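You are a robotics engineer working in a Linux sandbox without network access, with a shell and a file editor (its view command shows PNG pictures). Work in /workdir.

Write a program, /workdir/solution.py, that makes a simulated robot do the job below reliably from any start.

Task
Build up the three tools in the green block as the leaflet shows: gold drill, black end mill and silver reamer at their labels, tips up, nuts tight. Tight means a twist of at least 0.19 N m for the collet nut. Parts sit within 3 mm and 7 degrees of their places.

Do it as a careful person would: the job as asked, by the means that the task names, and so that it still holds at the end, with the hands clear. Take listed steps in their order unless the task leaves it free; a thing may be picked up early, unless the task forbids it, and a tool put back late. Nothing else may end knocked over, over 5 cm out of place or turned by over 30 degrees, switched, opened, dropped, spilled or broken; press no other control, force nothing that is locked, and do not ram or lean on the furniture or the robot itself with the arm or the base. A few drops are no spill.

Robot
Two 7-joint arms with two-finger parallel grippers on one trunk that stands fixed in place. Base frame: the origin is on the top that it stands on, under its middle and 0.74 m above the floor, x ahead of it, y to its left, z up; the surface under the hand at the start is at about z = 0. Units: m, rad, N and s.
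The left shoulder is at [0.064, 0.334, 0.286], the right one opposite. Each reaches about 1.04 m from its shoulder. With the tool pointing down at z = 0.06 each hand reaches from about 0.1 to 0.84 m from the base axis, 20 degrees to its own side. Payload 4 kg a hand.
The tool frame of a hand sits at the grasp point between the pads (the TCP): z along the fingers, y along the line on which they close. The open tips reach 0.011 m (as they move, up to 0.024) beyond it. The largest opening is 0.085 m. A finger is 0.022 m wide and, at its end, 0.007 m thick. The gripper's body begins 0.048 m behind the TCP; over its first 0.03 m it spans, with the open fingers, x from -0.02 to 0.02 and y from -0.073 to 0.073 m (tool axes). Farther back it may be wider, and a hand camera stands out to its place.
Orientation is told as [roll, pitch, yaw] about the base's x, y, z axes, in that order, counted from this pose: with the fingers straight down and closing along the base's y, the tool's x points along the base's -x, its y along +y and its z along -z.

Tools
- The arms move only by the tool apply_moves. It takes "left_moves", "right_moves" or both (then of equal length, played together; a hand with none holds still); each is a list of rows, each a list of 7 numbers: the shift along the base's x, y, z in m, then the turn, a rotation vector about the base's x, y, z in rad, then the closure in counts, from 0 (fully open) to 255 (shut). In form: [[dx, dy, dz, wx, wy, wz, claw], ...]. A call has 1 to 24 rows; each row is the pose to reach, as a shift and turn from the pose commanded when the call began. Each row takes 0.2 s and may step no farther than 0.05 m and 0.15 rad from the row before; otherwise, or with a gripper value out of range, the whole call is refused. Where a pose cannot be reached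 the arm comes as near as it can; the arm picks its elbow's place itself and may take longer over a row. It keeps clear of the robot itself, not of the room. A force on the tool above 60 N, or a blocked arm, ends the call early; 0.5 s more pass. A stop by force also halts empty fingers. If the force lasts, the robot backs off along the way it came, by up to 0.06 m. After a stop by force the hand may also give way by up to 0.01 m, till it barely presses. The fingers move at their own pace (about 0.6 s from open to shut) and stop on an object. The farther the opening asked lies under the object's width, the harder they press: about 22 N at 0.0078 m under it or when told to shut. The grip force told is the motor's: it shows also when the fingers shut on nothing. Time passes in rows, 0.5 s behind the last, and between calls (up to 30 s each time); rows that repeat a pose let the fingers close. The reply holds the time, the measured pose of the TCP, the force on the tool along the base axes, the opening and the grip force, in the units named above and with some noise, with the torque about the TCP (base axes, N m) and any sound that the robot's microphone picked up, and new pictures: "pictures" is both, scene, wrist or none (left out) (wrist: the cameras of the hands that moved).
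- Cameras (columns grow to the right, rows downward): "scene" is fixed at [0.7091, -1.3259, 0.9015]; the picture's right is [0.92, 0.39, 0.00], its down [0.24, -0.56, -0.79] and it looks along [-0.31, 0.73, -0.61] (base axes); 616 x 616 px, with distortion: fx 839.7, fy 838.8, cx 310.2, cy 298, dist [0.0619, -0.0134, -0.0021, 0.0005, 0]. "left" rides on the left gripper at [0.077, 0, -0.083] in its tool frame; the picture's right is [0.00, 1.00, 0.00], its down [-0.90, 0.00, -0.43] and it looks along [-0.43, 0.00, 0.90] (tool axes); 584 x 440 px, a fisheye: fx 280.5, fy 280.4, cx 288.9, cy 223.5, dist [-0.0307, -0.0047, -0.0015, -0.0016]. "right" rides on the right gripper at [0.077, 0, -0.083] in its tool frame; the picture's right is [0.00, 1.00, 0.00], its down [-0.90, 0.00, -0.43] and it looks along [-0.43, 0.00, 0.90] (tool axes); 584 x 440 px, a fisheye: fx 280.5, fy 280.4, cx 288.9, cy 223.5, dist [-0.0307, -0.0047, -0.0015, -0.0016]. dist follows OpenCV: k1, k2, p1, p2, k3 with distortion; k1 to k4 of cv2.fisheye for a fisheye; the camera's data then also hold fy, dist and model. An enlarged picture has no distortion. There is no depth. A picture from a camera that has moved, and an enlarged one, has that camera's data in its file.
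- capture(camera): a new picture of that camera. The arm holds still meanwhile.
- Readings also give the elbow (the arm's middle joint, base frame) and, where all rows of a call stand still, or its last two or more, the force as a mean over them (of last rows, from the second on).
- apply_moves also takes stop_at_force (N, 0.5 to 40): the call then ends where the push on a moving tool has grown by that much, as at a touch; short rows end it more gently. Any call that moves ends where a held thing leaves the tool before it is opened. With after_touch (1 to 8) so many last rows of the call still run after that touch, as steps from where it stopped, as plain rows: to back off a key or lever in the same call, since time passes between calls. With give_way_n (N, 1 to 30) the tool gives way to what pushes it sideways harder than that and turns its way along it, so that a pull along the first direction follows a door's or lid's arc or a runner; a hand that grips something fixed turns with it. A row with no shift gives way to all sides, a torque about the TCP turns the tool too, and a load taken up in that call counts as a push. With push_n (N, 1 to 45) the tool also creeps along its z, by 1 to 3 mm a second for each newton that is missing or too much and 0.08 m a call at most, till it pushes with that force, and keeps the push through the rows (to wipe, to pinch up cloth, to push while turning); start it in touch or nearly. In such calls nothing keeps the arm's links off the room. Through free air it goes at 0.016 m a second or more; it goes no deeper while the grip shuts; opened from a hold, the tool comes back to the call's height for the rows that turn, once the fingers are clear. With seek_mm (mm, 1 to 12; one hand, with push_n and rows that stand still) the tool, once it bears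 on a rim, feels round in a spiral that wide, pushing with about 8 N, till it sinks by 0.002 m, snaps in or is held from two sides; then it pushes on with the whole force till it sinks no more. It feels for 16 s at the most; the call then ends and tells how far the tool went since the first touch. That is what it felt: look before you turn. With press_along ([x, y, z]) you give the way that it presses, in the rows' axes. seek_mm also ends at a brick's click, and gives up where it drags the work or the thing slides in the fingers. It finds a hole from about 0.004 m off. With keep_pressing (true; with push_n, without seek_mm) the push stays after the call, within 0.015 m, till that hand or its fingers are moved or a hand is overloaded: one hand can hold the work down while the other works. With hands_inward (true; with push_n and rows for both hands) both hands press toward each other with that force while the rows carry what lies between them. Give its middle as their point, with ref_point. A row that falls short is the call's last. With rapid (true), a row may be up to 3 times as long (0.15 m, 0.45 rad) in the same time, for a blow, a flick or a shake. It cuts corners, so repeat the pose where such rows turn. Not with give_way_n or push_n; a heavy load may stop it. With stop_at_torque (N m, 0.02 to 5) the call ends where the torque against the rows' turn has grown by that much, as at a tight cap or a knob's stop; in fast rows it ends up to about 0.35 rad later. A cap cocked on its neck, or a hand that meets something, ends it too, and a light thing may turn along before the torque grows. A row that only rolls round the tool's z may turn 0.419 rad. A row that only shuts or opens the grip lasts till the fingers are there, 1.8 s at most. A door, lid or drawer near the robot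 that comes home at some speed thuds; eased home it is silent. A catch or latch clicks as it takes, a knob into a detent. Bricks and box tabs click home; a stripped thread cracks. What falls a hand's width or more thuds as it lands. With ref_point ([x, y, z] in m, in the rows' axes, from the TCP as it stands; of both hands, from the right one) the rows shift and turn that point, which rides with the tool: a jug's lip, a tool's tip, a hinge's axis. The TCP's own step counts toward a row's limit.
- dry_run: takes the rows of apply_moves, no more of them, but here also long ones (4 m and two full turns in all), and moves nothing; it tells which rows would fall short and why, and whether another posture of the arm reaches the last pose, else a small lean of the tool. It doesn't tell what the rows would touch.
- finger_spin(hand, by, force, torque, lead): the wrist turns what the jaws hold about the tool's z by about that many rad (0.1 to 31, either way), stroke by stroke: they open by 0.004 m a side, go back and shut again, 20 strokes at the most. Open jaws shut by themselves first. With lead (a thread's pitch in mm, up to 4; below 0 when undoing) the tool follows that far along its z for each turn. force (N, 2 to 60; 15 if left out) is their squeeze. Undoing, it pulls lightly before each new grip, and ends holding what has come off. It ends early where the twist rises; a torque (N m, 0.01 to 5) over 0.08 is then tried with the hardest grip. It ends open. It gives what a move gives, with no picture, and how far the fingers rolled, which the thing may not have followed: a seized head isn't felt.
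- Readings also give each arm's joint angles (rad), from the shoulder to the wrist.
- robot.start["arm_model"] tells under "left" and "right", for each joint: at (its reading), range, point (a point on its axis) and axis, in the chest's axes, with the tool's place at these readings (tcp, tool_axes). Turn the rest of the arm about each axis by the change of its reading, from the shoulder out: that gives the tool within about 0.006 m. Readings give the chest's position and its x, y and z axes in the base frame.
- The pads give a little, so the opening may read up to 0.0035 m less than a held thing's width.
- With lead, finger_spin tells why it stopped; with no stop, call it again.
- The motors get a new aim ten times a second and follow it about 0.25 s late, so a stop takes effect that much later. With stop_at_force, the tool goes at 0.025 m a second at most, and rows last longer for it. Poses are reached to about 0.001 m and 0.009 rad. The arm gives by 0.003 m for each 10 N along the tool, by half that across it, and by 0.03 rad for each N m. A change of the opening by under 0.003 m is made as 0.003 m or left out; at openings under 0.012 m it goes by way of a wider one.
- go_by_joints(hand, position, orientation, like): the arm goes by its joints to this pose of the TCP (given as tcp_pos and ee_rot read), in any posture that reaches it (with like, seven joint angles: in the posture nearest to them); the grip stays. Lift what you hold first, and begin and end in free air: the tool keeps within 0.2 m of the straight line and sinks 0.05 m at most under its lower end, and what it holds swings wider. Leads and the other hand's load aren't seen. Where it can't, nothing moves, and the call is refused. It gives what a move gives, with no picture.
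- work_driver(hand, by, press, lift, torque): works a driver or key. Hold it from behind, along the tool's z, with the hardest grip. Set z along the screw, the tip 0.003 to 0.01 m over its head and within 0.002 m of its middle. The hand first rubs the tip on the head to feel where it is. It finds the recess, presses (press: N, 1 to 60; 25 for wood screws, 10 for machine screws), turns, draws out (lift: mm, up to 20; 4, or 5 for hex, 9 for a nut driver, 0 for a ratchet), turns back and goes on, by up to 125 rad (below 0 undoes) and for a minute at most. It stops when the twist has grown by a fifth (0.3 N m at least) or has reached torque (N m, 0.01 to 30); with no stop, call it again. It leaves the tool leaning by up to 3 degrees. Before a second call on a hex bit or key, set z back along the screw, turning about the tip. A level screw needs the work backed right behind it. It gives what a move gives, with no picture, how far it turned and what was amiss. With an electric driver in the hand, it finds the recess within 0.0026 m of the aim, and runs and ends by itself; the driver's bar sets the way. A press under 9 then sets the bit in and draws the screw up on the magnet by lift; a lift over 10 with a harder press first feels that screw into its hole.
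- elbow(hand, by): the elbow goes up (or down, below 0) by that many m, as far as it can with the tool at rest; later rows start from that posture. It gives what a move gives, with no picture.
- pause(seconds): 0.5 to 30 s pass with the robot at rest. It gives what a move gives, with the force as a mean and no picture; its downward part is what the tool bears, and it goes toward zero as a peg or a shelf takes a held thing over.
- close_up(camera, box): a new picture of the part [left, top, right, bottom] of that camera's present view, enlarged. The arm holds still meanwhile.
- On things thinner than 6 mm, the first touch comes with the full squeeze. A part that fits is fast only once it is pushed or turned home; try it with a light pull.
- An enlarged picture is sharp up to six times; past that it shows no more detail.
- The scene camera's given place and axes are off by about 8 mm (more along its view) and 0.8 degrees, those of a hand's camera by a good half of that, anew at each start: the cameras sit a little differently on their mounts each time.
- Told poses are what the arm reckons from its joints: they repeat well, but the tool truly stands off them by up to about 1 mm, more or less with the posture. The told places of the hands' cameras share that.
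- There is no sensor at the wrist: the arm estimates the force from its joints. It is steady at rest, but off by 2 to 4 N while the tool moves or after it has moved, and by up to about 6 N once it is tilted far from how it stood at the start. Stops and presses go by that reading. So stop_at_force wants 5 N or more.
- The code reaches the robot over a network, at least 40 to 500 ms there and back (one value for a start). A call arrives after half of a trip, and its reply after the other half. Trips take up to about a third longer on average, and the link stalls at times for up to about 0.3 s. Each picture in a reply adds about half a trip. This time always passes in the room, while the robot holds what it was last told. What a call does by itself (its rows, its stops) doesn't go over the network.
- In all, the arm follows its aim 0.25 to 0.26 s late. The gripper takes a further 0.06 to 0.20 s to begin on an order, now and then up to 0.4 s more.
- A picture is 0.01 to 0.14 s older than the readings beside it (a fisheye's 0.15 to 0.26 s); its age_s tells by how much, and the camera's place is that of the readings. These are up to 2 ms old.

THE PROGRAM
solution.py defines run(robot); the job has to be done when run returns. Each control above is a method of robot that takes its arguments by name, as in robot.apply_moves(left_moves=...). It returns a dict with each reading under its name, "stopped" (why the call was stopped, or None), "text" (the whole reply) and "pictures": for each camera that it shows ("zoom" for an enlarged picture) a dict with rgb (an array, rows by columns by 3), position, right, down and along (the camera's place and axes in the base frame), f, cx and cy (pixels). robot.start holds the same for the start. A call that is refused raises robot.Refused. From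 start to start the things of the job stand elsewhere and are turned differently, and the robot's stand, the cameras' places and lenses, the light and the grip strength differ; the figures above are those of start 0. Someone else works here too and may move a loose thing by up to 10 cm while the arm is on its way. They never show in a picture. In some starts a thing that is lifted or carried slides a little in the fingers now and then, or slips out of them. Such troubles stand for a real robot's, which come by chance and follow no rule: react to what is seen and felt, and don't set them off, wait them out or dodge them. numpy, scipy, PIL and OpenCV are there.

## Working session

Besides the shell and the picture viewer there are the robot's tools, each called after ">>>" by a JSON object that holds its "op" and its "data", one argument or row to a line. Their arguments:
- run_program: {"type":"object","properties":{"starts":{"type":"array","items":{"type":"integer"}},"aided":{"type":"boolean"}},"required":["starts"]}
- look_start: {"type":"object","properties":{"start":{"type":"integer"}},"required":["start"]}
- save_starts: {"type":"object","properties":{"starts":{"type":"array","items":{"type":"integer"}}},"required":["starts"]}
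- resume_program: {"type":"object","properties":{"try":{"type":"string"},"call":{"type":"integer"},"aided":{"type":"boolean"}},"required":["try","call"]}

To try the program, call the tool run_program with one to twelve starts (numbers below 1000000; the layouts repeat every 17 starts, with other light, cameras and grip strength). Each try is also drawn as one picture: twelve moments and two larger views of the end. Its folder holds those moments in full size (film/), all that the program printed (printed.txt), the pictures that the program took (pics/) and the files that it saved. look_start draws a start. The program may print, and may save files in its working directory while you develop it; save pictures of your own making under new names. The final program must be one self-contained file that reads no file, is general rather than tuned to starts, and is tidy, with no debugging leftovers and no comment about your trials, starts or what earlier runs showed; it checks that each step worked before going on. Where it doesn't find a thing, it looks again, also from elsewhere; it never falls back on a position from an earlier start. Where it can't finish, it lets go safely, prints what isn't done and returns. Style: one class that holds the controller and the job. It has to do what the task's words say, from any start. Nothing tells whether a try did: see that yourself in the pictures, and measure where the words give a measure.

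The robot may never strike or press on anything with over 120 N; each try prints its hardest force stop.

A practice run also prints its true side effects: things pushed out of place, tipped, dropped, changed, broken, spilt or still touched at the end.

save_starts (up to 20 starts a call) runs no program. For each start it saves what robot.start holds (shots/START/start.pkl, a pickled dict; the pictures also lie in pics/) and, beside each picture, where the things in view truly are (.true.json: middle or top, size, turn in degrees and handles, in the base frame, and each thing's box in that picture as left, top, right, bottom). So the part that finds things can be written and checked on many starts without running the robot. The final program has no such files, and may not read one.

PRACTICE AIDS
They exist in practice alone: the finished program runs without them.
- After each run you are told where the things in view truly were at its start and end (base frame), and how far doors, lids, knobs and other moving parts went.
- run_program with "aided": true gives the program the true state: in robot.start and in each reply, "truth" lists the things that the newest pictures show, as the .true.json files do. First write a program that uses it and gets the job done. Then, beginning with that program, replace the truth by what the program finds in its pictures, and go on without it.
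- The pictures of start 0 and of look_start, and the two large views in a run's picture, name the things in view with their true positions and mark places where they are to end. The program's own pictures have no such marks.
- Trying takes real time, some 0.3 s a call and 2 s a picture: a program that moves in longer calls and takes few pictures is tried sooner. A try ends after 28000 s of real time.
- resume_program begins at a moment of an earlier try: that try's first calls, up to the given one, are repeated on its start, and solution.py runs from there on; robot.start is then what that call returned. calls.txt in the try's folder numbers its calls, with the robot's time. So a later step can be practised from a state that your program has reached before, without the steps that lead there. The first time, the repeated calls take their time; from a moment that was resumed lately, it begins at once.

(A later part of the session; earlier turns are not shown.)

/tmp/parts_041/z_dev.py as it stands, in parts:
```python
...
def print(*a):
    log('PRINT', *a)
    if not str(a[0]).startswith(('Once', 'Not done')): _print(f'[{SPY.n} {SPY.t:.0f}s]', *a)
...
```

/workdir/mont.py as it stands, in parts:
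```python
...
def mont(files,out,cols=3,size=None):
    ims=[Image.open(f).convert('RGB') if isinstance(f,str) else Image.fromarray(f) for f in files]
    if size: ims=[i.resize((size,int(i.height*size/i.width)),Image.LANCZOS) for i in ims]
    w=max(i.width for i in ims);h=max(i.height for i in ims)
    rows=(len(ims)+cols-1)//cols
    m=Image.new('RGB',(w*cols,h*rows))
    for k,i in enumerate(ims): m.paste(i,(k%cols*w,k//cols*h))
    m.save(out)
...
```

>>> {"op": "run_program", "data": {
  "starts": [153,154,155,156,157,158,159,160,161,162,163,164]
}}

```text
start 153: the program ran to its end; ended at 1120 s after 570 calls; force stops 0; side effects: none; picture: runs/041_start153/film.png
truly, at the start (base frame, m): collet chuck middle [0.187, 0.009, 0.049], turned -23.0 degrees; collet middle [0.22, -0.332, 0.018], turned 100.0 degrees; twist drill middle [0.469, -0.522, 0.044], turned -34.0 degrees; collet chuck middle [0.318, -0.168, 0.049], turned -52.0 degrees; collet middle [0.626, -0.586, 0.018], turned 29.0 degrees; end mill middle [0.508, -0.462, 0.041], turned -34.0 degrees; collet chuck middle [0.108, -0.218, 0.049], turned -8.0 degrees; collet middle [0.337, -0.529, 0.018], turned -154.0 degrees; reamer middle [0.429, -0.582, 0.046], turned -34.0 degrees; collet nut middle [0.477, -0.614, 0.035], turned -34.0 degrees; collet nut middle [0.517, -0.554, 0.035], turned -34.0 degrees; collet nut middle [0.557, -0.494, 0.035], turned -34.0 degrees; leaflet middle [0.547, -0.086, 0.133], turned -35.0 degrees; collet stand middle [0.469, -0.522, 0.012], turned -34.0 degrees
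truly, at the end (base frame, m): collet chuck middle [0.297, -0.269, 0.063], turned 134.0 degrees; collet middle [0.364, -0.336, 0.106], turned 111.0 degrees; twist drill middle [0.23, -0.201, 0.126], turned 32.0 degrees; collet chuck middle [0.364, -0.336, 0.063], turned -46.0 degrees; collet middle [0.297, -0.268, 0.106], turned 75.0 degrees; end mill middle [0.296, -0.268, 0.123], turned 2.0 degrees; collet chuck middle [0.23, -0.201, 0.063], turned 134.0 degrees; collet middle [0.23, -0.201, 0.106], turned -23.0 degrees; reamer middle [0.364, -0.336, 0.128], turned 15.0 degrees; collet nut middle [0.364, -0.336, 0.113], turned -15.0 degrees; collet nut middle [0.23, -0.201, 0.113], turned 26.0 degrees; collet nut middle [0.297, -0.269, 0.113], turned 0.0 degrees; collet stand middle [0.469, -0.522, 0.012], turned -34.0 degrees; leaflet middle [0.547, -0.086, 0.133], turned -35.0 degrees; blue holder stand middle [0.071, -0.099, 0.028], turned -45.0 degrees
The three tools are built and their nuts are tight.

start 154: the program ran to its end; ended at 1053 s after 546 calls; force stops 0; side effects: none; picture: runs/041_start154/film.png
truly, at the start (base frame, m): collet chuck middle [0.379, -0.169, 0.049], turned -19.0 degrees; collet middle [0.25, -0.426, 0.018], turned 170.0 degrees; twist drill middle [0.434, -0.547, 0.044], turned -74.0 degrees; collet chuck middle [0.238, -0.038, 0.049], turned -105.0 degrees; collet middle [0.221, -0.342, 0.018], turned 58.0 degrees; end mill middle [0.503, -0.527, 0.041], turned -74.0 degrees; collet chuck middle [0.15, -0.195, 0.049], turned 25.0 degrees; collet middle [0.293, -0.154, 0.018], turned 32.0 degrees; reamer middle [0.365, -0.567, 0.046], turned -74.0 degrees; collet nut middle [0.381, -0.622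, 0.035], turned -74.0 degrees; collet nut middle [0.45, -0.602, 0.035], turned -74.0 degrees; collet nut middle [0.519, -0.582, 0.035], turned -74.0 degrees; leaflet middle [0.531, -0.078, 0.133], turned -48.0 degrees; collet stand middle [0.434, -0.547, 0.012], turned -74.0 degrees
truly, at the end (base frame, m): collet chuck middle [0.23, -0.202, 0.063], turned -46.0 degrees; collet middle [0.23, -0.202, 0.106], turned -122.0 degrees; twist drill middle [0.23, -0.202, 0.126], turned -8.0 degrees; collet chuck middle [0.297, -0.269, 0.063], turned 134.0 degrees; collet middle [0.364, -0.336, 0.105], turned 65.0 degrees; end mill middle [0.297, -0.269, 0.123], turned -36.0 degrees; collet chuck middle [0.364, -0.336, 0.063], turned -46.0 degrees; collet middle [0.297, -0.269, 0.105], turned 20.0 degrees; reamer middle [0.364, -0.336, 0.128], turned -30.0 degrees; collet nut middle [0.364, -0.336, 0.113], turned -81.0 degrees; collet nut middle [0.23, -0.202, 0.113], turned 3.0 degrees; collet nut middle [0.297, -0.269, 0.113], turned -80.0 degrees; leaflet middle [0.531, -0.078, 0.133], turned -48.0 degrees; collet stand middle [0.434, -0.547, 0.012], turned -74.0 degrees; blue holder stand middle [0.071, -0.099, 0.028], turned -45.0 degrees
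Once more: the fingers did not get hold of the nut.
The three tools are built and their nuts are tight.

start 155: the program ran to its end; ended at 1125 s after 601 calls; force stops 0; side effects: none; picture: runs/041_start155/film.png
truly, at the start (base frame, m): collet chuck middle [0.125, -0.266, 0.049], turned 144.0 degrees; collet middle [0.378, -0.224, 0.018], turned -83.0 degrees; twist drill middle [0.588, -0.529, 0.044], turned -25.0 degrees; collet chuck middle [0.236, -0.396, 0.049], turned -126.0 degrees; collet middle [0.499, -0.706, 0.018], turned -64.0 degrees; end mill middle [0.618, -0.464, 0.041], turned -25.0 degrees; collet chuck middle [0.251, -0.12, 0.049], turned -44.0 degrees; collet middle [0.367, -0.579, 0.018], turned 126.0 degrees; reamer middle [0.558, -0.594, 0.046], turned -25.0 degrees; collet nut middle [0.61, -0.619, 0.035], turned -25.0 degrees; collet nut middle [0.64, -0.553, 0.035], turned -25.0 degrees; collet nut middle [0.671, -0.488, 0.035], turned -25.0 degrees; leaflet middle [0.569, -0.112, 0.133], turned -38.0 degrees; collet stand middle [0.588, -0.529, 0.012], turned -25.0 degrees
truly, at the end (base frame, m): collet chuck middle [0.4, -0.371, 0.063], turned -46.0 degrees; collet middle [0.4, -0.371, 0.106], turned -106.0 degrees; twist drill middle [0.265, -0.237, 0.126], turned 24.0 degrees; collet chuck middle [0.265, -0.237, 0.063], turned 135.0 degrees; collet middle [0.333, -0.304, 0.106], turned -21.0 degrees; end mill middle [0.333, -0.304, 0.123], turned -10.0 degrees; collet chuck middle [0.333, -0.304, 0.063], turned 134.0 degrees; collet middle [0.265, -0.237, 0.106], turned -168.0 degrees; reamer middle [0.4, -0.371, 0.128], turned -102.0 degrees; collet nut middle [0.333, -0.304, 0.113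], turned -36.0 degrees; collet nut middle [0.265, -0.237, 0.113], turned 17.0 degrees; collet nut middle [0.4, -0.371, 0.113], turned -20.0 degrees; leaflet middle [0.569, -0.112, 0.133], turned -38.0 degrees; collet stand middle [0.588, -0.529, 0.012], turned -25.0 degrees; blue holder stand middle [0.106, -0.134, 0.028], turned -45.0 degrees
Once more: the chuck does not sit right.
Once more: the chuck does not sit right.
Once more: the fingers did not get hold of the collet.
The three tools are built and their nuts are tight.

start 156: the program ran to its end; ended at 1174 s after 580 calls; force stops 0; side effects: none; picture: runs/041_start156/film.png
truly, at the start (base frame, m): collet chuck middle [0.235, 0.366, 0.049], turned -27.0 degrees; collet middle [0.197, 0.427, 0.018], turned 80.0 degrees; twist drill middle [0.094, 0.119, 0.044], turned -133.0 degrees; collet chuck middle [0.449, 0.241, 0.049], turned -77.0 degrees; collet middle [0.406, 0.184, 0.018], turned 175.0 degrees; end mill middle [0.147, 0.071, 0.041], turned -133.0 degrees; collet chuck middle [0.247, 0.516, 0.049], turned -34.0 degrees; collet middle [0.181, 0.33, 0.018], turned -148.0 degrees; reamer middle [0.042, 0.168, 0.046], turned -133.0 degrees; collet nut middle [0.002, 0.126, 0.035], turned -133.0 degrees; collet nut middle [0.055, 0.077, 0.035], turned -133.0 degrees; collet nut middle [0.108, 0.028, 0.035], turned -133.0 degrees; leaflet middle [0.494, 0.007, 0.133], turned -140.0 degrees; blue holder stand middle [0.467, 0.495, 0.028], turned -135.0 degrees; collet stand middle [0.094, 0.119, 0.012], turned -133.0 degrees
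truly, at the end (base frame, m): collet chuck middle [0.23, 0.201, 0.063], turned -135.0 degrees; collet middle [0.364, 0.336, 0.106], turned 52.0 degrees; twist drill middle [0.364, 0.336, 0.126], turned 130.0 degrees; collet chuck middle [0.297, 0.269, 0.063], turned -136.0 degrees; collet middle [0.297, 0.268, 0.106], turned -167.0 degrees; end mill middle [0.297, 0.268, 0.123], turned -76.0 degrees; collet chuck middle [0.364, 0.336, 0.063], turned -136.0 degrees; collet middle [0.23, 0.201, 0.106], turned 180.0 degrees; reamer middle [0.23, 0.202, 0.128], turned -23.0 degrees; collet nut middle [0.23, 0.201, 0.113], turned -76.0 degrees; collet nut middle [0.364, 0.336, 0.113], turned -59.0 degrees; collet nut middle [0.297, 0.269, 0.113], turned -67.0 degrees; leaflet middle [0.494, 0.007, 0.133], turned -140.0 degrees; collet stand middle [0.094, 0.119, 0.012], turned -133.0 degrees; blue holder stand middle [0.467, 0.495, 0.028], turned -135.0 degrees
Once more: the fingers did not get hold of the collet.
The three tools are built and their nuts are tight.

start 157: the program ran to its end; ended at 1198 s after 646 calls; force stops 0; side effects: none; picture: runs/041_start157/film.png
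truly, at the start (base frame, m): collet chuck middle [0.146, -0.354, 0.023], turned -45.0 degrees; collet middle [0.545, -0.407, 0.018], turned -83.0 degrees; twist drill middle [0.414, -0.587, 0.044], turned -49.0 degrees; collet chuck middle [0.187, -0.111, 0.049], turned -152.0 degrees; collet middle [0.174, -0.376, 0.018], turned 162.0 degrees; end mill middle [0.468, -0.539, 0.041], turned -49.0 degrees; collet chuck middle [0.366, -0.252, 0.049], turned 147.0 degrees; collet middle [0.223, -0.446, 0.018], turned -11.0 degrees; reamer middle [0.36, -0.635, 0.046], turned -49.0 degrees; collet nut middle [0.398, -0.678, 0.035], turned -49.0 degrees; collet nut middle [0.452, -0.63, 0.035], turned -49.0 degrees; collet nut middle [0.506, -0.583, 0.035], turned -49.0 degrees; leaflet middle [0.399, -0.008, 0.133], turned -37.0 degrees; collet stand middle [0.414, -0.587, 0.012], turned -49.0 degrees
truly, at the end (base frame, m): collet chuck middle [0.329, -0.372, 0.063], turned 134.0 degrees; collet middle [0.262, -0.304, 0.106], turned -55.0 degrees; twist drill middle [0.195, -0.237, 0.126], turned 58.0 degrees; collet chuck middle [0.262, -0.304, 0.063], turned 134.0 degrees; collet middle [0.329, -0.371, 0.106], turned -174.0 degrees; end mill middle [0.262, -0.304, 0.123], turned -2.0 degrees; collet chuck middle [0.195, -0.237, 0.063], turned 134.0 degrees; collet middle [0.195, -0.237, 0.106], turned 58.0 degrees; reamer middle [0.329, -0.371, 0.128], turned 4.0 degrees; collet nut middle [0.329, -0.372, 0.113], turned -14.0 degrees; collet nut middle [0.195, -0.237, 0.113], turned -84.0 degrees; collet nut middle [0.262, -0.304, 0.113], turned -26.0 degrees; leaflet middle [0.399, -0.008, 0.133], turned -37.0 degrees; collet stand middle [0.414, -0.587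, 0.012], turned -49.0 degrees; blue holder stand middle [0.035, -0.134, 0.028], turned -45.0 degrees
Once more: the collet is no longer where it was.
The three tools are built and their nuts are tight.

start 158: the program ran to its end; ended at 1516 s after 643 calls; force stops 0; side effects: none; picture: runs/041_start158/film.png
truly, at the start (base frame, m): collet chuck middle [0.195, -0.097, 0.049], turned 126.0 degrees; collet middle [0.41, -0.232, 0.018], turned 123.0 degrees; twist drill middle [0.534, -0.463, 0.044], turned -62.0 degrees; collet chuck middle [0.252, -0.426, 0.049], turned -8.0 degrees; collet middle [0.32, -0.157, 0.011], turned 175.0 degrees; end mill middle [0.598, -0.429, 0.041], turned -62.0 degrees; collet chuck middle [0.374, -0.178, 0.049], turned -47.0 degrees; collet middle [0.335, -0.384, 0.026], turned -20.0 degrees; reamer middle [0.47, -0.497, 0.046], turned -62.0 degrees; collet nut middle [0.497, -0.548, 0.035], turned -62.0 degrees; collet nut middle [0.561, -0.514, 0.035], turned -62.0 degrees; collet nut middle [0.625, -0.481, 0.035], turned -62.0 degrees; leaflet middle [0.439, 0.003, 0.133], turned -47.0 degrees; collet stand middle [0.534, -0.463, 0.012], turned -62.0 degrees
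truly, at the end (base frame, m): collet chuck middle [0.23, -0.202, 0.063], turned -46.0 degrees; collet middle [0.297, -0.269, 0.105], turned 142.0 degrees; twist drill middle [0.23, -0.202, 0.126], turned -1.0 degrees; collet chuck middle [0.364, -0.336, 0.063], turned -46.0 degrees; collet middle [0.364, -0.336, 0.106], turned 125.0 degrees; end mill middle [0.297, -0.269, 0.123], turned -33.0 degrees; collet chuck middle [0.297, -0.269, 0.063], turned -46.0 degrees; collet middle [0.23, -0.202, 0.106], turned 33.0 degrees; reamer middle [0.364, -0.336, 0.128], turned -30.0 degrees; collet nut middle [0.364, -0.336, 0.113], turned -37.0 degrees; collet nut middle [0.297, -0.269, 0.113], turned -76.0 degrees; collet nut middle [0.23, -0.202, 0.113], turned -7.0 degrees; leaflet middle [0.439, 0.003, 0.133], turned -47.0 degrees; collet stand middle [0.534, -0.463, 0.012], turned -62.0 degrees; blue holder stand middle [0.071, -0.099, 0.028], turned -45.0 degrees
Once more: the fingers did not get hold of the collet.
Once more: the collet has slipped out of the fingers.
The three tools are built and their nuts are tight.

start 159: the program ran to its end; ended at 1159 s after 530 calls; force stops 0; side effects: none; picture: runs/041_start159/film.png
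truly, at the start (base frame, m): collet chuck middle [0.156, -0.362, 0.049], turned 4.0 degrees; collet middle [0.233, -0.346, 0.018], turned 28.0 degrees; twist drill middle [0.567, -0.471, 0.044], turned -32.0 degrees; collet chuck middle [0.236, -0.067, 0.049], turned 59.0 degrees; collet middle [0.429, -0.359, 0.018], turned 69.0 degrees; end mill middle [0.605, -0.411, 0.041], turned -32.0 degrees; collet chuck middle [0.112, 0.04, 0.049], turned 134.0 degrees; collet middle [0.418, -0.657, 0.018], turned 155.0 degrees; reamer middle [0.528, -0.532, 0.046], turned -32.0 degrees; collet nut middle [0.577, -0.563, 0.035], turned -32.0 degrees; collet nut middle [0.616, -0.502, 0.035], turned -32.0 degrees; collet nut middle [0.654, -0.442, 0.035], turned -32.0 degrees; leaflet middle [0.451, -0.065, 0.133], turned -49.0 degrees; collet stand middle [0.567, -0.471, 0.012], turned -32.0 degrees
truly, at the end (base frame, m): collet chuck middle [0.364, -0.336, 0.063], turned -46.0 degrees; collet middle [0.364, -0.336, 0.106], turned 36.0 degrees; twist drill middle [0.23, -0.202, 0.126], turned 23.0 degrees; collet chuck middle [0.23, -0.202, 0.063], turned -45.0 degrees; collet middle [0.23, -0.202, 0.105], turned 113.0 degrees; end mill middle [0.297, -0.268, 0.123], turned -5.0 degrees; collet chuck middle [0.297, -0.269, 0.063], turned -46.0 degrees; collet middle [0.297, -0.268, 0.106], turned -144.0 degrees; reamer middle [0.364, -0.336, 0.128], turned 104.0 degrees; collet nut middle [0.23, -0.202, 0.113], turned -16.0 degrees; collet nut middle [0.297, -0.269, 0.113], turned 2.0 degrees; collet nut middle [0.364, -0.336, 0.113], turned -38.0 degrees; leaflet middle [0.451, -0.065, 0.133], turned -49.0 degrees; collet stand middle [0.567, -0.471, 0.012],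 turned -32.0 degrees; blue holder stand middle [0.071, -0.099, 0.028], turned -45.0 degrees
The three tools are built and their nuts are tight.

start 160: the program ran to its end; ended at 1398 s after 691 calls; force stops 0; side effects: none; picture: runs/041_start160/film.png
truly, at the start (base frame, m): collet chuck middle [0.588, 0.358, 0.049], turned -116.0 degrees; collet middle [-0.103, 0.163, 0.018], turned 155.0 degrees; twist drill middle [0.097, 0.129, 0.044], turned -139.0 degrees; collet chuck middle [0.216, 0.348, 0.049], turned 157.0 degrees; collet middle [0.173, 0.042, 0.018], turned -145.0 degrees; end mill middle [0.144, 0.075, 0.041], turned -139.0 degrees; collet chuck middle [0.252, 0.427, 0.049], turned 12.0 degrees; collet middle [0.183, -0.015, 0.018], turned -28.0 degrees; reamer middle [0.049, 0.183, 0.046], turned -139.0 degrees; collet nut middle [0.006, 0.145, 0.035], turned -139.0 degrees; collet nut middle [0.053, 0.091, 0.035], turned -139.0 degrees; collet nut middle [0.101, 0.036, 0.035], turned -139.0 degrees; leaflet middle [0.457, 0.035, 0.133], turned -136.0 degrees; blue holder stand middle [0.467, 0.495, 0.028], turned -135.0 degrees; collet stand middle [0.097, 0.129, 0.012], turned -139.0 degrees
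truly, at the end (base frame, m): collet chuck middle [0.297, 0.269, 0.063], turned 44.0 degrees; collet middle [0.364, 0.336, 0.106], turned -69.0 degrees; twist drill middle [0.364, 0.336, 0.126], turned -38.0 degrees; collet chuck middle [0.23, 0.201, 0.063], turned 44.0 degrees; collet middle [0.229, 0.201, 0.106], turned -84.0 degrees; end mill middle [0.297, 0.269, 0.123], turned -84.0 degrees; collet chuck middle [0.364, 0.336, 0.063], turned -136.0 degrees; collet middle [0.297, 0.269, 0.106], turned 7.0 degrees; reamer middle [0.229, 0.201, 0.128], turned -22.0 degrees; collet nut middle [0.23, 0.201, 0.113], turned -20.0 degrees; collet nut middle [0.364, 0.336, 0.113], turned -62.0 degrees; collet nut middle [0.297, 0.269, 0.113], turned -80.0 degrees; leaflet middle [0.457, 0.035, 0.133], turned -136.0 degrees; collet stand middle [0.097, 0.129, 0.012], turned -139.0 degrees; blue holder stand middle [0.467, 0.495, 0.028], turned -135.0 degrees
The three tools are built and their nuts are tight.

start 161: the program ran to its end; ended at 1200 s after 640 calls; force stops 0; side effects: none; picture: runs/041_start161/film.png
truly, at the start (base frame, m): collet chuck middle [0.204, -0.335, 0.049], turned 47.0 degrees; collet middle [0.619, -0.446, 0.018], turned 71.0 degrees; twist drill middle [0.417, -0.54, 0.044], turned -39.0 degrees; collet chuck middle [0.406, -0.229, 0.049], turned 160.0 degrees; collet middle [0.324, -0.161, 0.018], turned 112.0 degrees; end mill middle [0.462, -0.484, 0.041], turned -39.0 degrees; collet chuck middle [0.258, -0.118, 0.049], turned -40.0 degrees; collet middle [0.591, -0.573, 0.018], turned 30.0 degrees; reamer middle [0.372, -0.596, 0.046], turned -39.0 degrees; collet nut middle [0.417, -0.633, 0.035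], turned -39.0 degrees; collet nut middle [0.462, -0.577, 0.035], turned -39.0 degrees; collet nut middle [0.507, -0.521, 0.035], turned -39.0 degrees; leaflet middle [0.53, -0.069, 0.133], turned -45.0 degrees; collet stand middle [0.417, -0.54, 0.012], turned -39.0 degrees
truly, at the end (base frame, m): collet chuck middle [0.364, -0.336, 0.063], turned -46.0 degrees; collet middle [0.229, -0.201, 0.105], turned 112.0 degrees; twist drill middle [0.23, -0.201, 0.126], turned 16.0 degrees; collet chuck middle [0.297, -0.269, 0.063], turned 134.0 degrees; collet middle [0.364, -0.336, 0.106], turned 78.0 degrees; end mill middle [0.297, -0.269, 0.123], turned -2.0 degrees; collet chuck middle [0.229, -0.201, 0.063], turned -45.0 degrees; collet middle [0.297, -0.269, 0.106], turned 70.0 degrees; reamer middle [0.364, -0.336, 0.128], turned 26.0 degrees; collet nut middle [0.364, -0.336, 0.113], turned 76.0 degrees; collet nut middle [0.297, -0.269, 0.113], turned -5.0 degrees; collet nut middle [0.229, -0.201, 0.113], turned -38.0 degrees; leaflet middle [0.53, -0.069, 0.133], turned -45.0 degrees; collet stand middle [0.417, -0.54, 0.012], turned -39.0 degrees; blue holder stand middle [0.071, -0.099, 0.028], turned -45.0 degrees
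Once more: the chuck does not sit right.
Once more: the fingers did not get hold of the nut.
Once more: the nut does not sit right.
The three tools are built and their nuts are tight.

start 162: the program ran to its end; ended at 1566 s after 654 calls; force stops 0; side effects: none; picture: runs/041_start162/film.png
truly, at the start (base frame, m): collet chuck middle [0.159, -0.327, 0.049], turned -35.0 degrees; collet middle [0.661, -0.517, 0.018], turned -113.0 degrees; twist drill middle [0.502, -0.412, 0.044], turned -44.0 degrees; collet chuck middle [0.242, -0.063, 0.022], turned 85.0 degrees; collet middle [0.36, -0.562, 0.018], turned 131.0 degrees; end mill middle [0.551, -0.36, 0.041], turned -44.0 degrees; collet chuck middle [0.404, -0.21, 0.022], turned -23.0 degrees; collet middle [0.24, -0.327, 0.018], turned -88.0 degrees; reamer middle [0.452, -0.464, 0.046], turned -44.0 degrees; collet nut middle [0.494, -0.504, 0.035], turned -44.0 degrees; collet nut middle [0.544, -0.452, 0.035], turned -44.0 degrees; collet nut middle [0.593, -0.4, 0.035], turned -44.0 degrees; leaflet middle [0.461, 0.01, 0.133], turned -50.0 degrees; collet stand middle [0.502, -0.412, 0.012], turned -44.0 degrees; blue holder stand middle [0.115, -0.126, 0.028], turned -12.0 degrees
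truly, at the end (base frame, m): collet chuck middle [0.297, -0.269, 0.063], turned 134.0 degrees; collet middle [0.297, -0.269, 0.106], turned -81.0 degrees; twist drill middle [0.23, -0.202, 0.126], turned -2.0 degrees; collet chuck middle [0.364, -0.336, 0.063], turned 134.0 degrees; collet middle [0.23, -0.202, 0.106], turned -151.0 degrees; end mill middle [0.297, -0.269, 0.123], turned -29.0 degrees; collet chuck middle [0.23, -0.202, 0.063], turned -46.0 degrees; collet middle [0.364, -0.336, 0.105], turned -102.0 degrees; reamer middle [0.364, -0.336, 0.128], turned 77.0 degrees; collet nut middle [0.297, -0.269, 0.113], turned -18.0 degrees; collet nut middle [0.23, -0.202, 0.113], turned 0.0 degrees; collet nut middle [0.364, -0.336, 0.113], turned -88.0 degrees; leaflet middle [0.461, 0.01, 0.133], turned -50.0 degrees; collet stand middle [0.502, -0.412, 0.012], turned -44.0 degrees; blue holder stand middle [0.115, -0.126, 0.028], turned -12.0 degrees
Once more: the collet has slipped out of the fingers.
The three tools are built and their nuts are tight.

start 163: the program ran to its end; ended at 1362 s after 662 calls; force stops 0; side effects: none; picture: runs/041_start163/film.png
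truly, at the start (base frame, m): collet chuck middle [0.154, -0.308, 0.049], turned 34.0 degrees; collet middle [0.274, -0.355, 0.018], turned -62.0 degrees; twist drill middle [0.494, -0.468, 0.044], turned -72.0 degrees; collet chuck middle [0.111, -0.181, 0.022], turned -5.0 degrees; collet middle [0.402, -0.204, 0.018], turned -26.0 degrees; end mill middle [0.563, -0.445, 0.041], turned -72.0 degrees; collet chuck middle [0.326, -0.123, 0.049], turned -19.0 degrees; collet middle [0.442, -0.677, 0.018], turned 174.0 degrees; reamer middle [0.426, -0.491, 0.046], turned -72.0 degrees; collet nut middle [0.444, -0.546, 0.035], turned -72.0 degrees; collet nut middle [0.513, -0.523, 0.035], turned -72.0 degrees; collet nut middle [0.581, -0.5, 0.035], turned -72.0 degrees; leaflet middle [0.566, -0.093, 0.133], turned -53.0 degrees; collet stand middle [0.494, -0.468, 0.012], turned -72.0 degrees
truly, at the end (base frame, m): collet chuck middle [0.23, -0.202, 0.063], turned -46.0 degrees; collet middle [0.364, -0.336, 0.106], turned 18.0 degrees; twist drill middle [0.23, -0.201, 0.126], turned -9.0 degrees; collet chuck middle [0.364, -0.336, 0.063], turned 134.0 degrees; collet middle [0.23, -0.201, 0.106], turned -4.0 degrees; end mill middle [0.297, -0.269, 0.123], turned -44.0 degrees; collet chuck middle [0.297, -0.269, 0.063], turned 134.0 degrees; collet middle [0.297, -0.269, 0.106], turned -136.0 degrees; reamer middle [0.364, -0.336, 0.128], turned -39.0 degrees; collet nut middle [0.297, -0.269, 0.113], turned -32.0 degrees; collet nut middle [0.23, -0.202, 0.113], turned -22.0 degrees; collet nut middle [0.364, -0.336, 0.113], turned -61.0 degrees; leaflet middle [0.566, -0.093, 0.133], turned -53.0 degrees; collet stand middle [0.494, -0.468, 0.012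], turned -72.0 degrees; blue holder stand middle [0.071, -0.099, 0.028], turned -45.0 degrees
Once more: the fingers did not get hold of the collet.
Once more: the collet has slipped out of the fingers.
The three tools are built and their nuts are tight.

start 164: the program ran to its end; ended at 1118 s after 584 calls; force stops 0; side effects: none; picture: runs/041_start164/film.png
truly, at the start (base frame, m): collet chuck middle [0.401, -0.244, 0.049], turned -117.0 degrees; collet middle [0.377, -0.475, 0.018], turned -115.0 degrees; twist drill middle [0.586, -0.495, 0.044], turned -51.0 degrees; collet chuck middle [0.282, -0.108, 0.049], turned -75.0 degrees; collet middle [0.521, -0.344, 0.018], turned -88.0 degrees; end mill middle [0.642, -0.45, 0.041], turned -51.0 degrees; collet chuck middle [0.184, -0.364, 0.049], turned -69.0 degrees; collet middle [0.266, -0.344, 0.018], turned 11.0 degrees; reamer middle [0.53, -0.541, 0.046], turned -51.0 degrees; collet nut middle [0.567, -0.586, 0.035], turned -51.0 degrees; collet nut middle [0.623, -0.54, 0.035], turned -51.0 degrees; collet nut middle [0.678, -0.495, 0.035], turned -51.0 degrees; leaflet middle [0.538, -0.05, 0.133], turned -45.0 degrees; collet stand middle [0.586, -0.495, 0.012], turned -51.0 degrees
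truly, at the end (base frame, m): collet chuck middle [0.332, -0.304, 0.063], turned 134.0 degrees; collet middle [0.265, -0.237, 0.105], turned -68.0 degrees; twist drill middle [0.265, -0.237, 0.126], turned -7.0 degrees; collet chuck middle [0.265, -0.237, 0.063], turned 135.0 degrees; collet middle [0.332, -0.304, 0.105], turned -84.0 degrees; end mill middle [0.333, -0.304, 0.123], turned 102.0 degrees; collet chuck middle [0.399, -0.371, 0.063], turned 134.0 degrees; collet middle [0.399, -0.371, 0.105], turned 7.0 degrees; reamer middle [0.399, -0.371, 0.128], turned 179.0 degrees; collet nut middle [0.399, -0.371, 0.113], turned -91.0 degrees; collet nut middle [0.265, -0.237, 0.113], turned -54.0 degrees; collet nut middle [0.332, -0.304, 0.113], turned -84.0 degrees; leaflet middle [0.538, -0.05, 0.133], turned -45.0 degrees; collet stand middle [0.586, -0.495, 0.012], turned -51.0 degrees; blue holder stand middle [0.106, -0.134, 0.028], turned -45.0 degrees
Once more: the mill has slipped out of the fingers.
The three tools are built and their nuts are tight.
```

```bash
cd /workdir; ls runs/041_start153 runs/041_start153/film; ls runs/041_start153/pics | tail -5; cat mont.py; tail -5 runs/041_start153/calls.txt
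```

```text
runs/041_start153:
calls.txt
film
film.png
pics
printed.txt
solution.py

runs/041_start153/film:
00_0s.png
01_39s.png
02_79s.png
03_134s.png
04_190s.png
05_269s.png
06_378s.png
07_524s.png
08_690s.png
09_852s.png
10_1001s.png
11_1120s.png
553_zoom.png
624_zoom.json
624_zoom.png
626_zoom.json
626_zoom.png
import sys
from PIL import Image
def mont(files,out,cols=3,size=None):
    ims=[Image.open(f).convert('RGB') if isinstance(f,str) else Image.fromarray(f) for f in files]
    if size: ims=[i.resize((size,int(i.height*size/i.width)),Image.LANCZOS) for i in ims]
    w=max(i.width for i in ims);h=max(i.height for i in ims)
    rows=(len(ims)+cols-1)//cols
    m=Image.new('RGB',(w*cols,h*rows))
    for k,i in enumerate(ims): m.paste(i,(k%cols*w,k//cols*h))
    m.save(out)
if __name__=='__main__':
    mont(sys.argv[4:],sys.argv[1],int(sys.argv[2]),int(sys.argv[3]) or None)
566 1111.0 s close_up
567 1117.2 s go_by_joints
568 1117.3 s close_up
569 1118.9 s apply_moves
570 1119.9 s apply_moves
```

View /workdir/runs/041_start160/film.png

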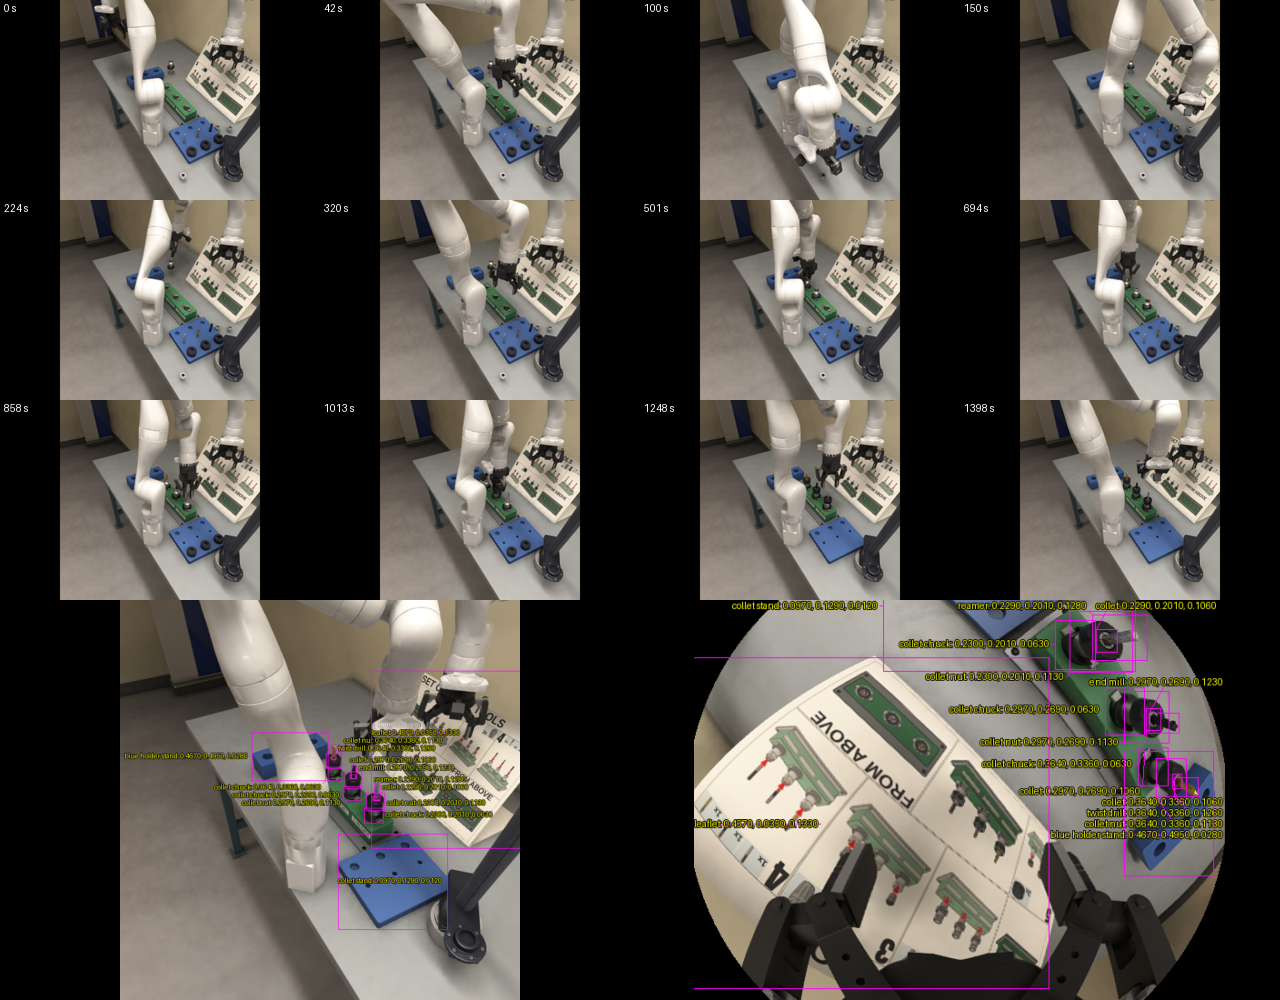

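```bash
cd /workdir; python3 - <<'E'
import glob,os
from mont import mont
F=[]
for s in range(153,165):
    z=sorted(glob.glob(f'runs/041_start{s}/pics/*_zoom.png'),key=lambda f:int(os.path.basename(f).split('_')[0]))
    F+=[z[-1]]
    print(s,len(z),[os.path.basename(f) for f in z[-3:]])
mont(F,'/tmp/end.png',4,330)
E
```

```text
153 64 ['553_zoom.png', '624_zoom.png', '626_zoom.png']
154 70 ['527_zoom.png', '597_zoom.png', '599_zoom.png']
155 80 ['583_zoom.png', '653_zoom.png', '655_zoom.png']
156 76 ['560_zoom.png', '632_zoom.png', '634_zoom.png']
157 76 ['629_zoom.png', '700_zoom.png', '702_zoom.png']
158 96 ['627_zoom.png', '697_zoom.png', '699_zoom.png']
159 71 ['511_zoom.png', '581_zoom.png', '583_zoom.png']
160 89 ['658_zoom.png', '743_zoom.png', '748_zoom.png']
161 75 ['621_zoom.png', '691_zoom.png', '693_zoom.png']
162 85 ['640_zoom.png', '709_zoom.png', '711_zoom.png']
163 90 ['645_zoom.png', '715_zoom.png', '717_zoom.png']
164 76 ['566_zoom.png', '636_zoom.png', '638_zoom.png']
```

View /tmp/end.png

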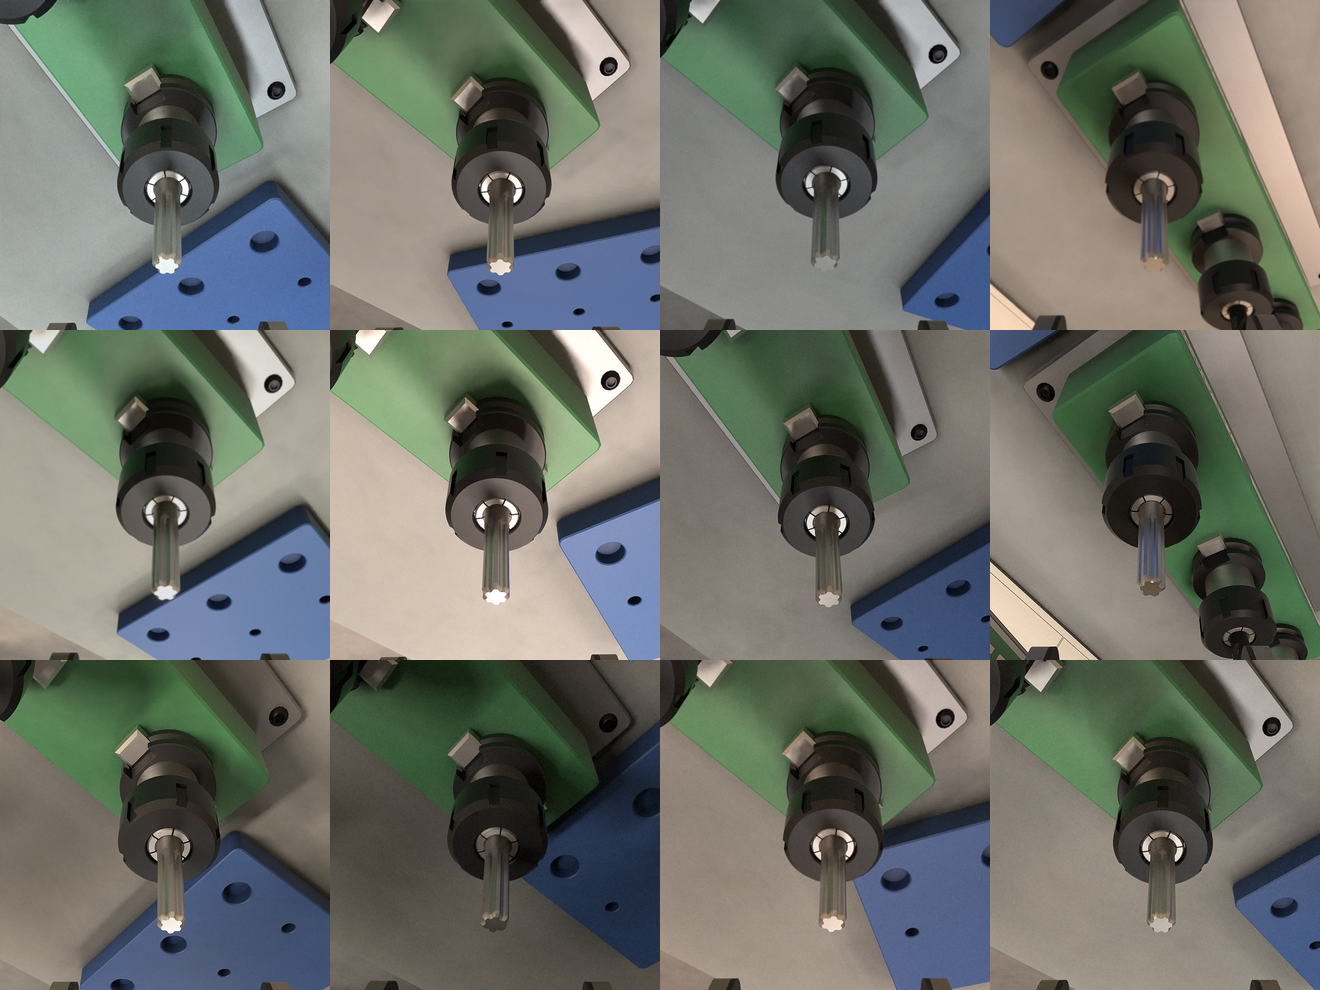

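```bash
cd /workdir; python3 - <<'E'
import glob,os
from mont import mont
z=sorted(glob.glob(f'runs/041_start164/pics/*_zoom.png'),key=lambda f:int(os.path.basename(f).split('_')[0]))
mont(z[-32:],'/tmp/end.png',8,190)
mont(z[-6:],'/tmp/end2.png',3,430)
E
```

```text
(no output)
```

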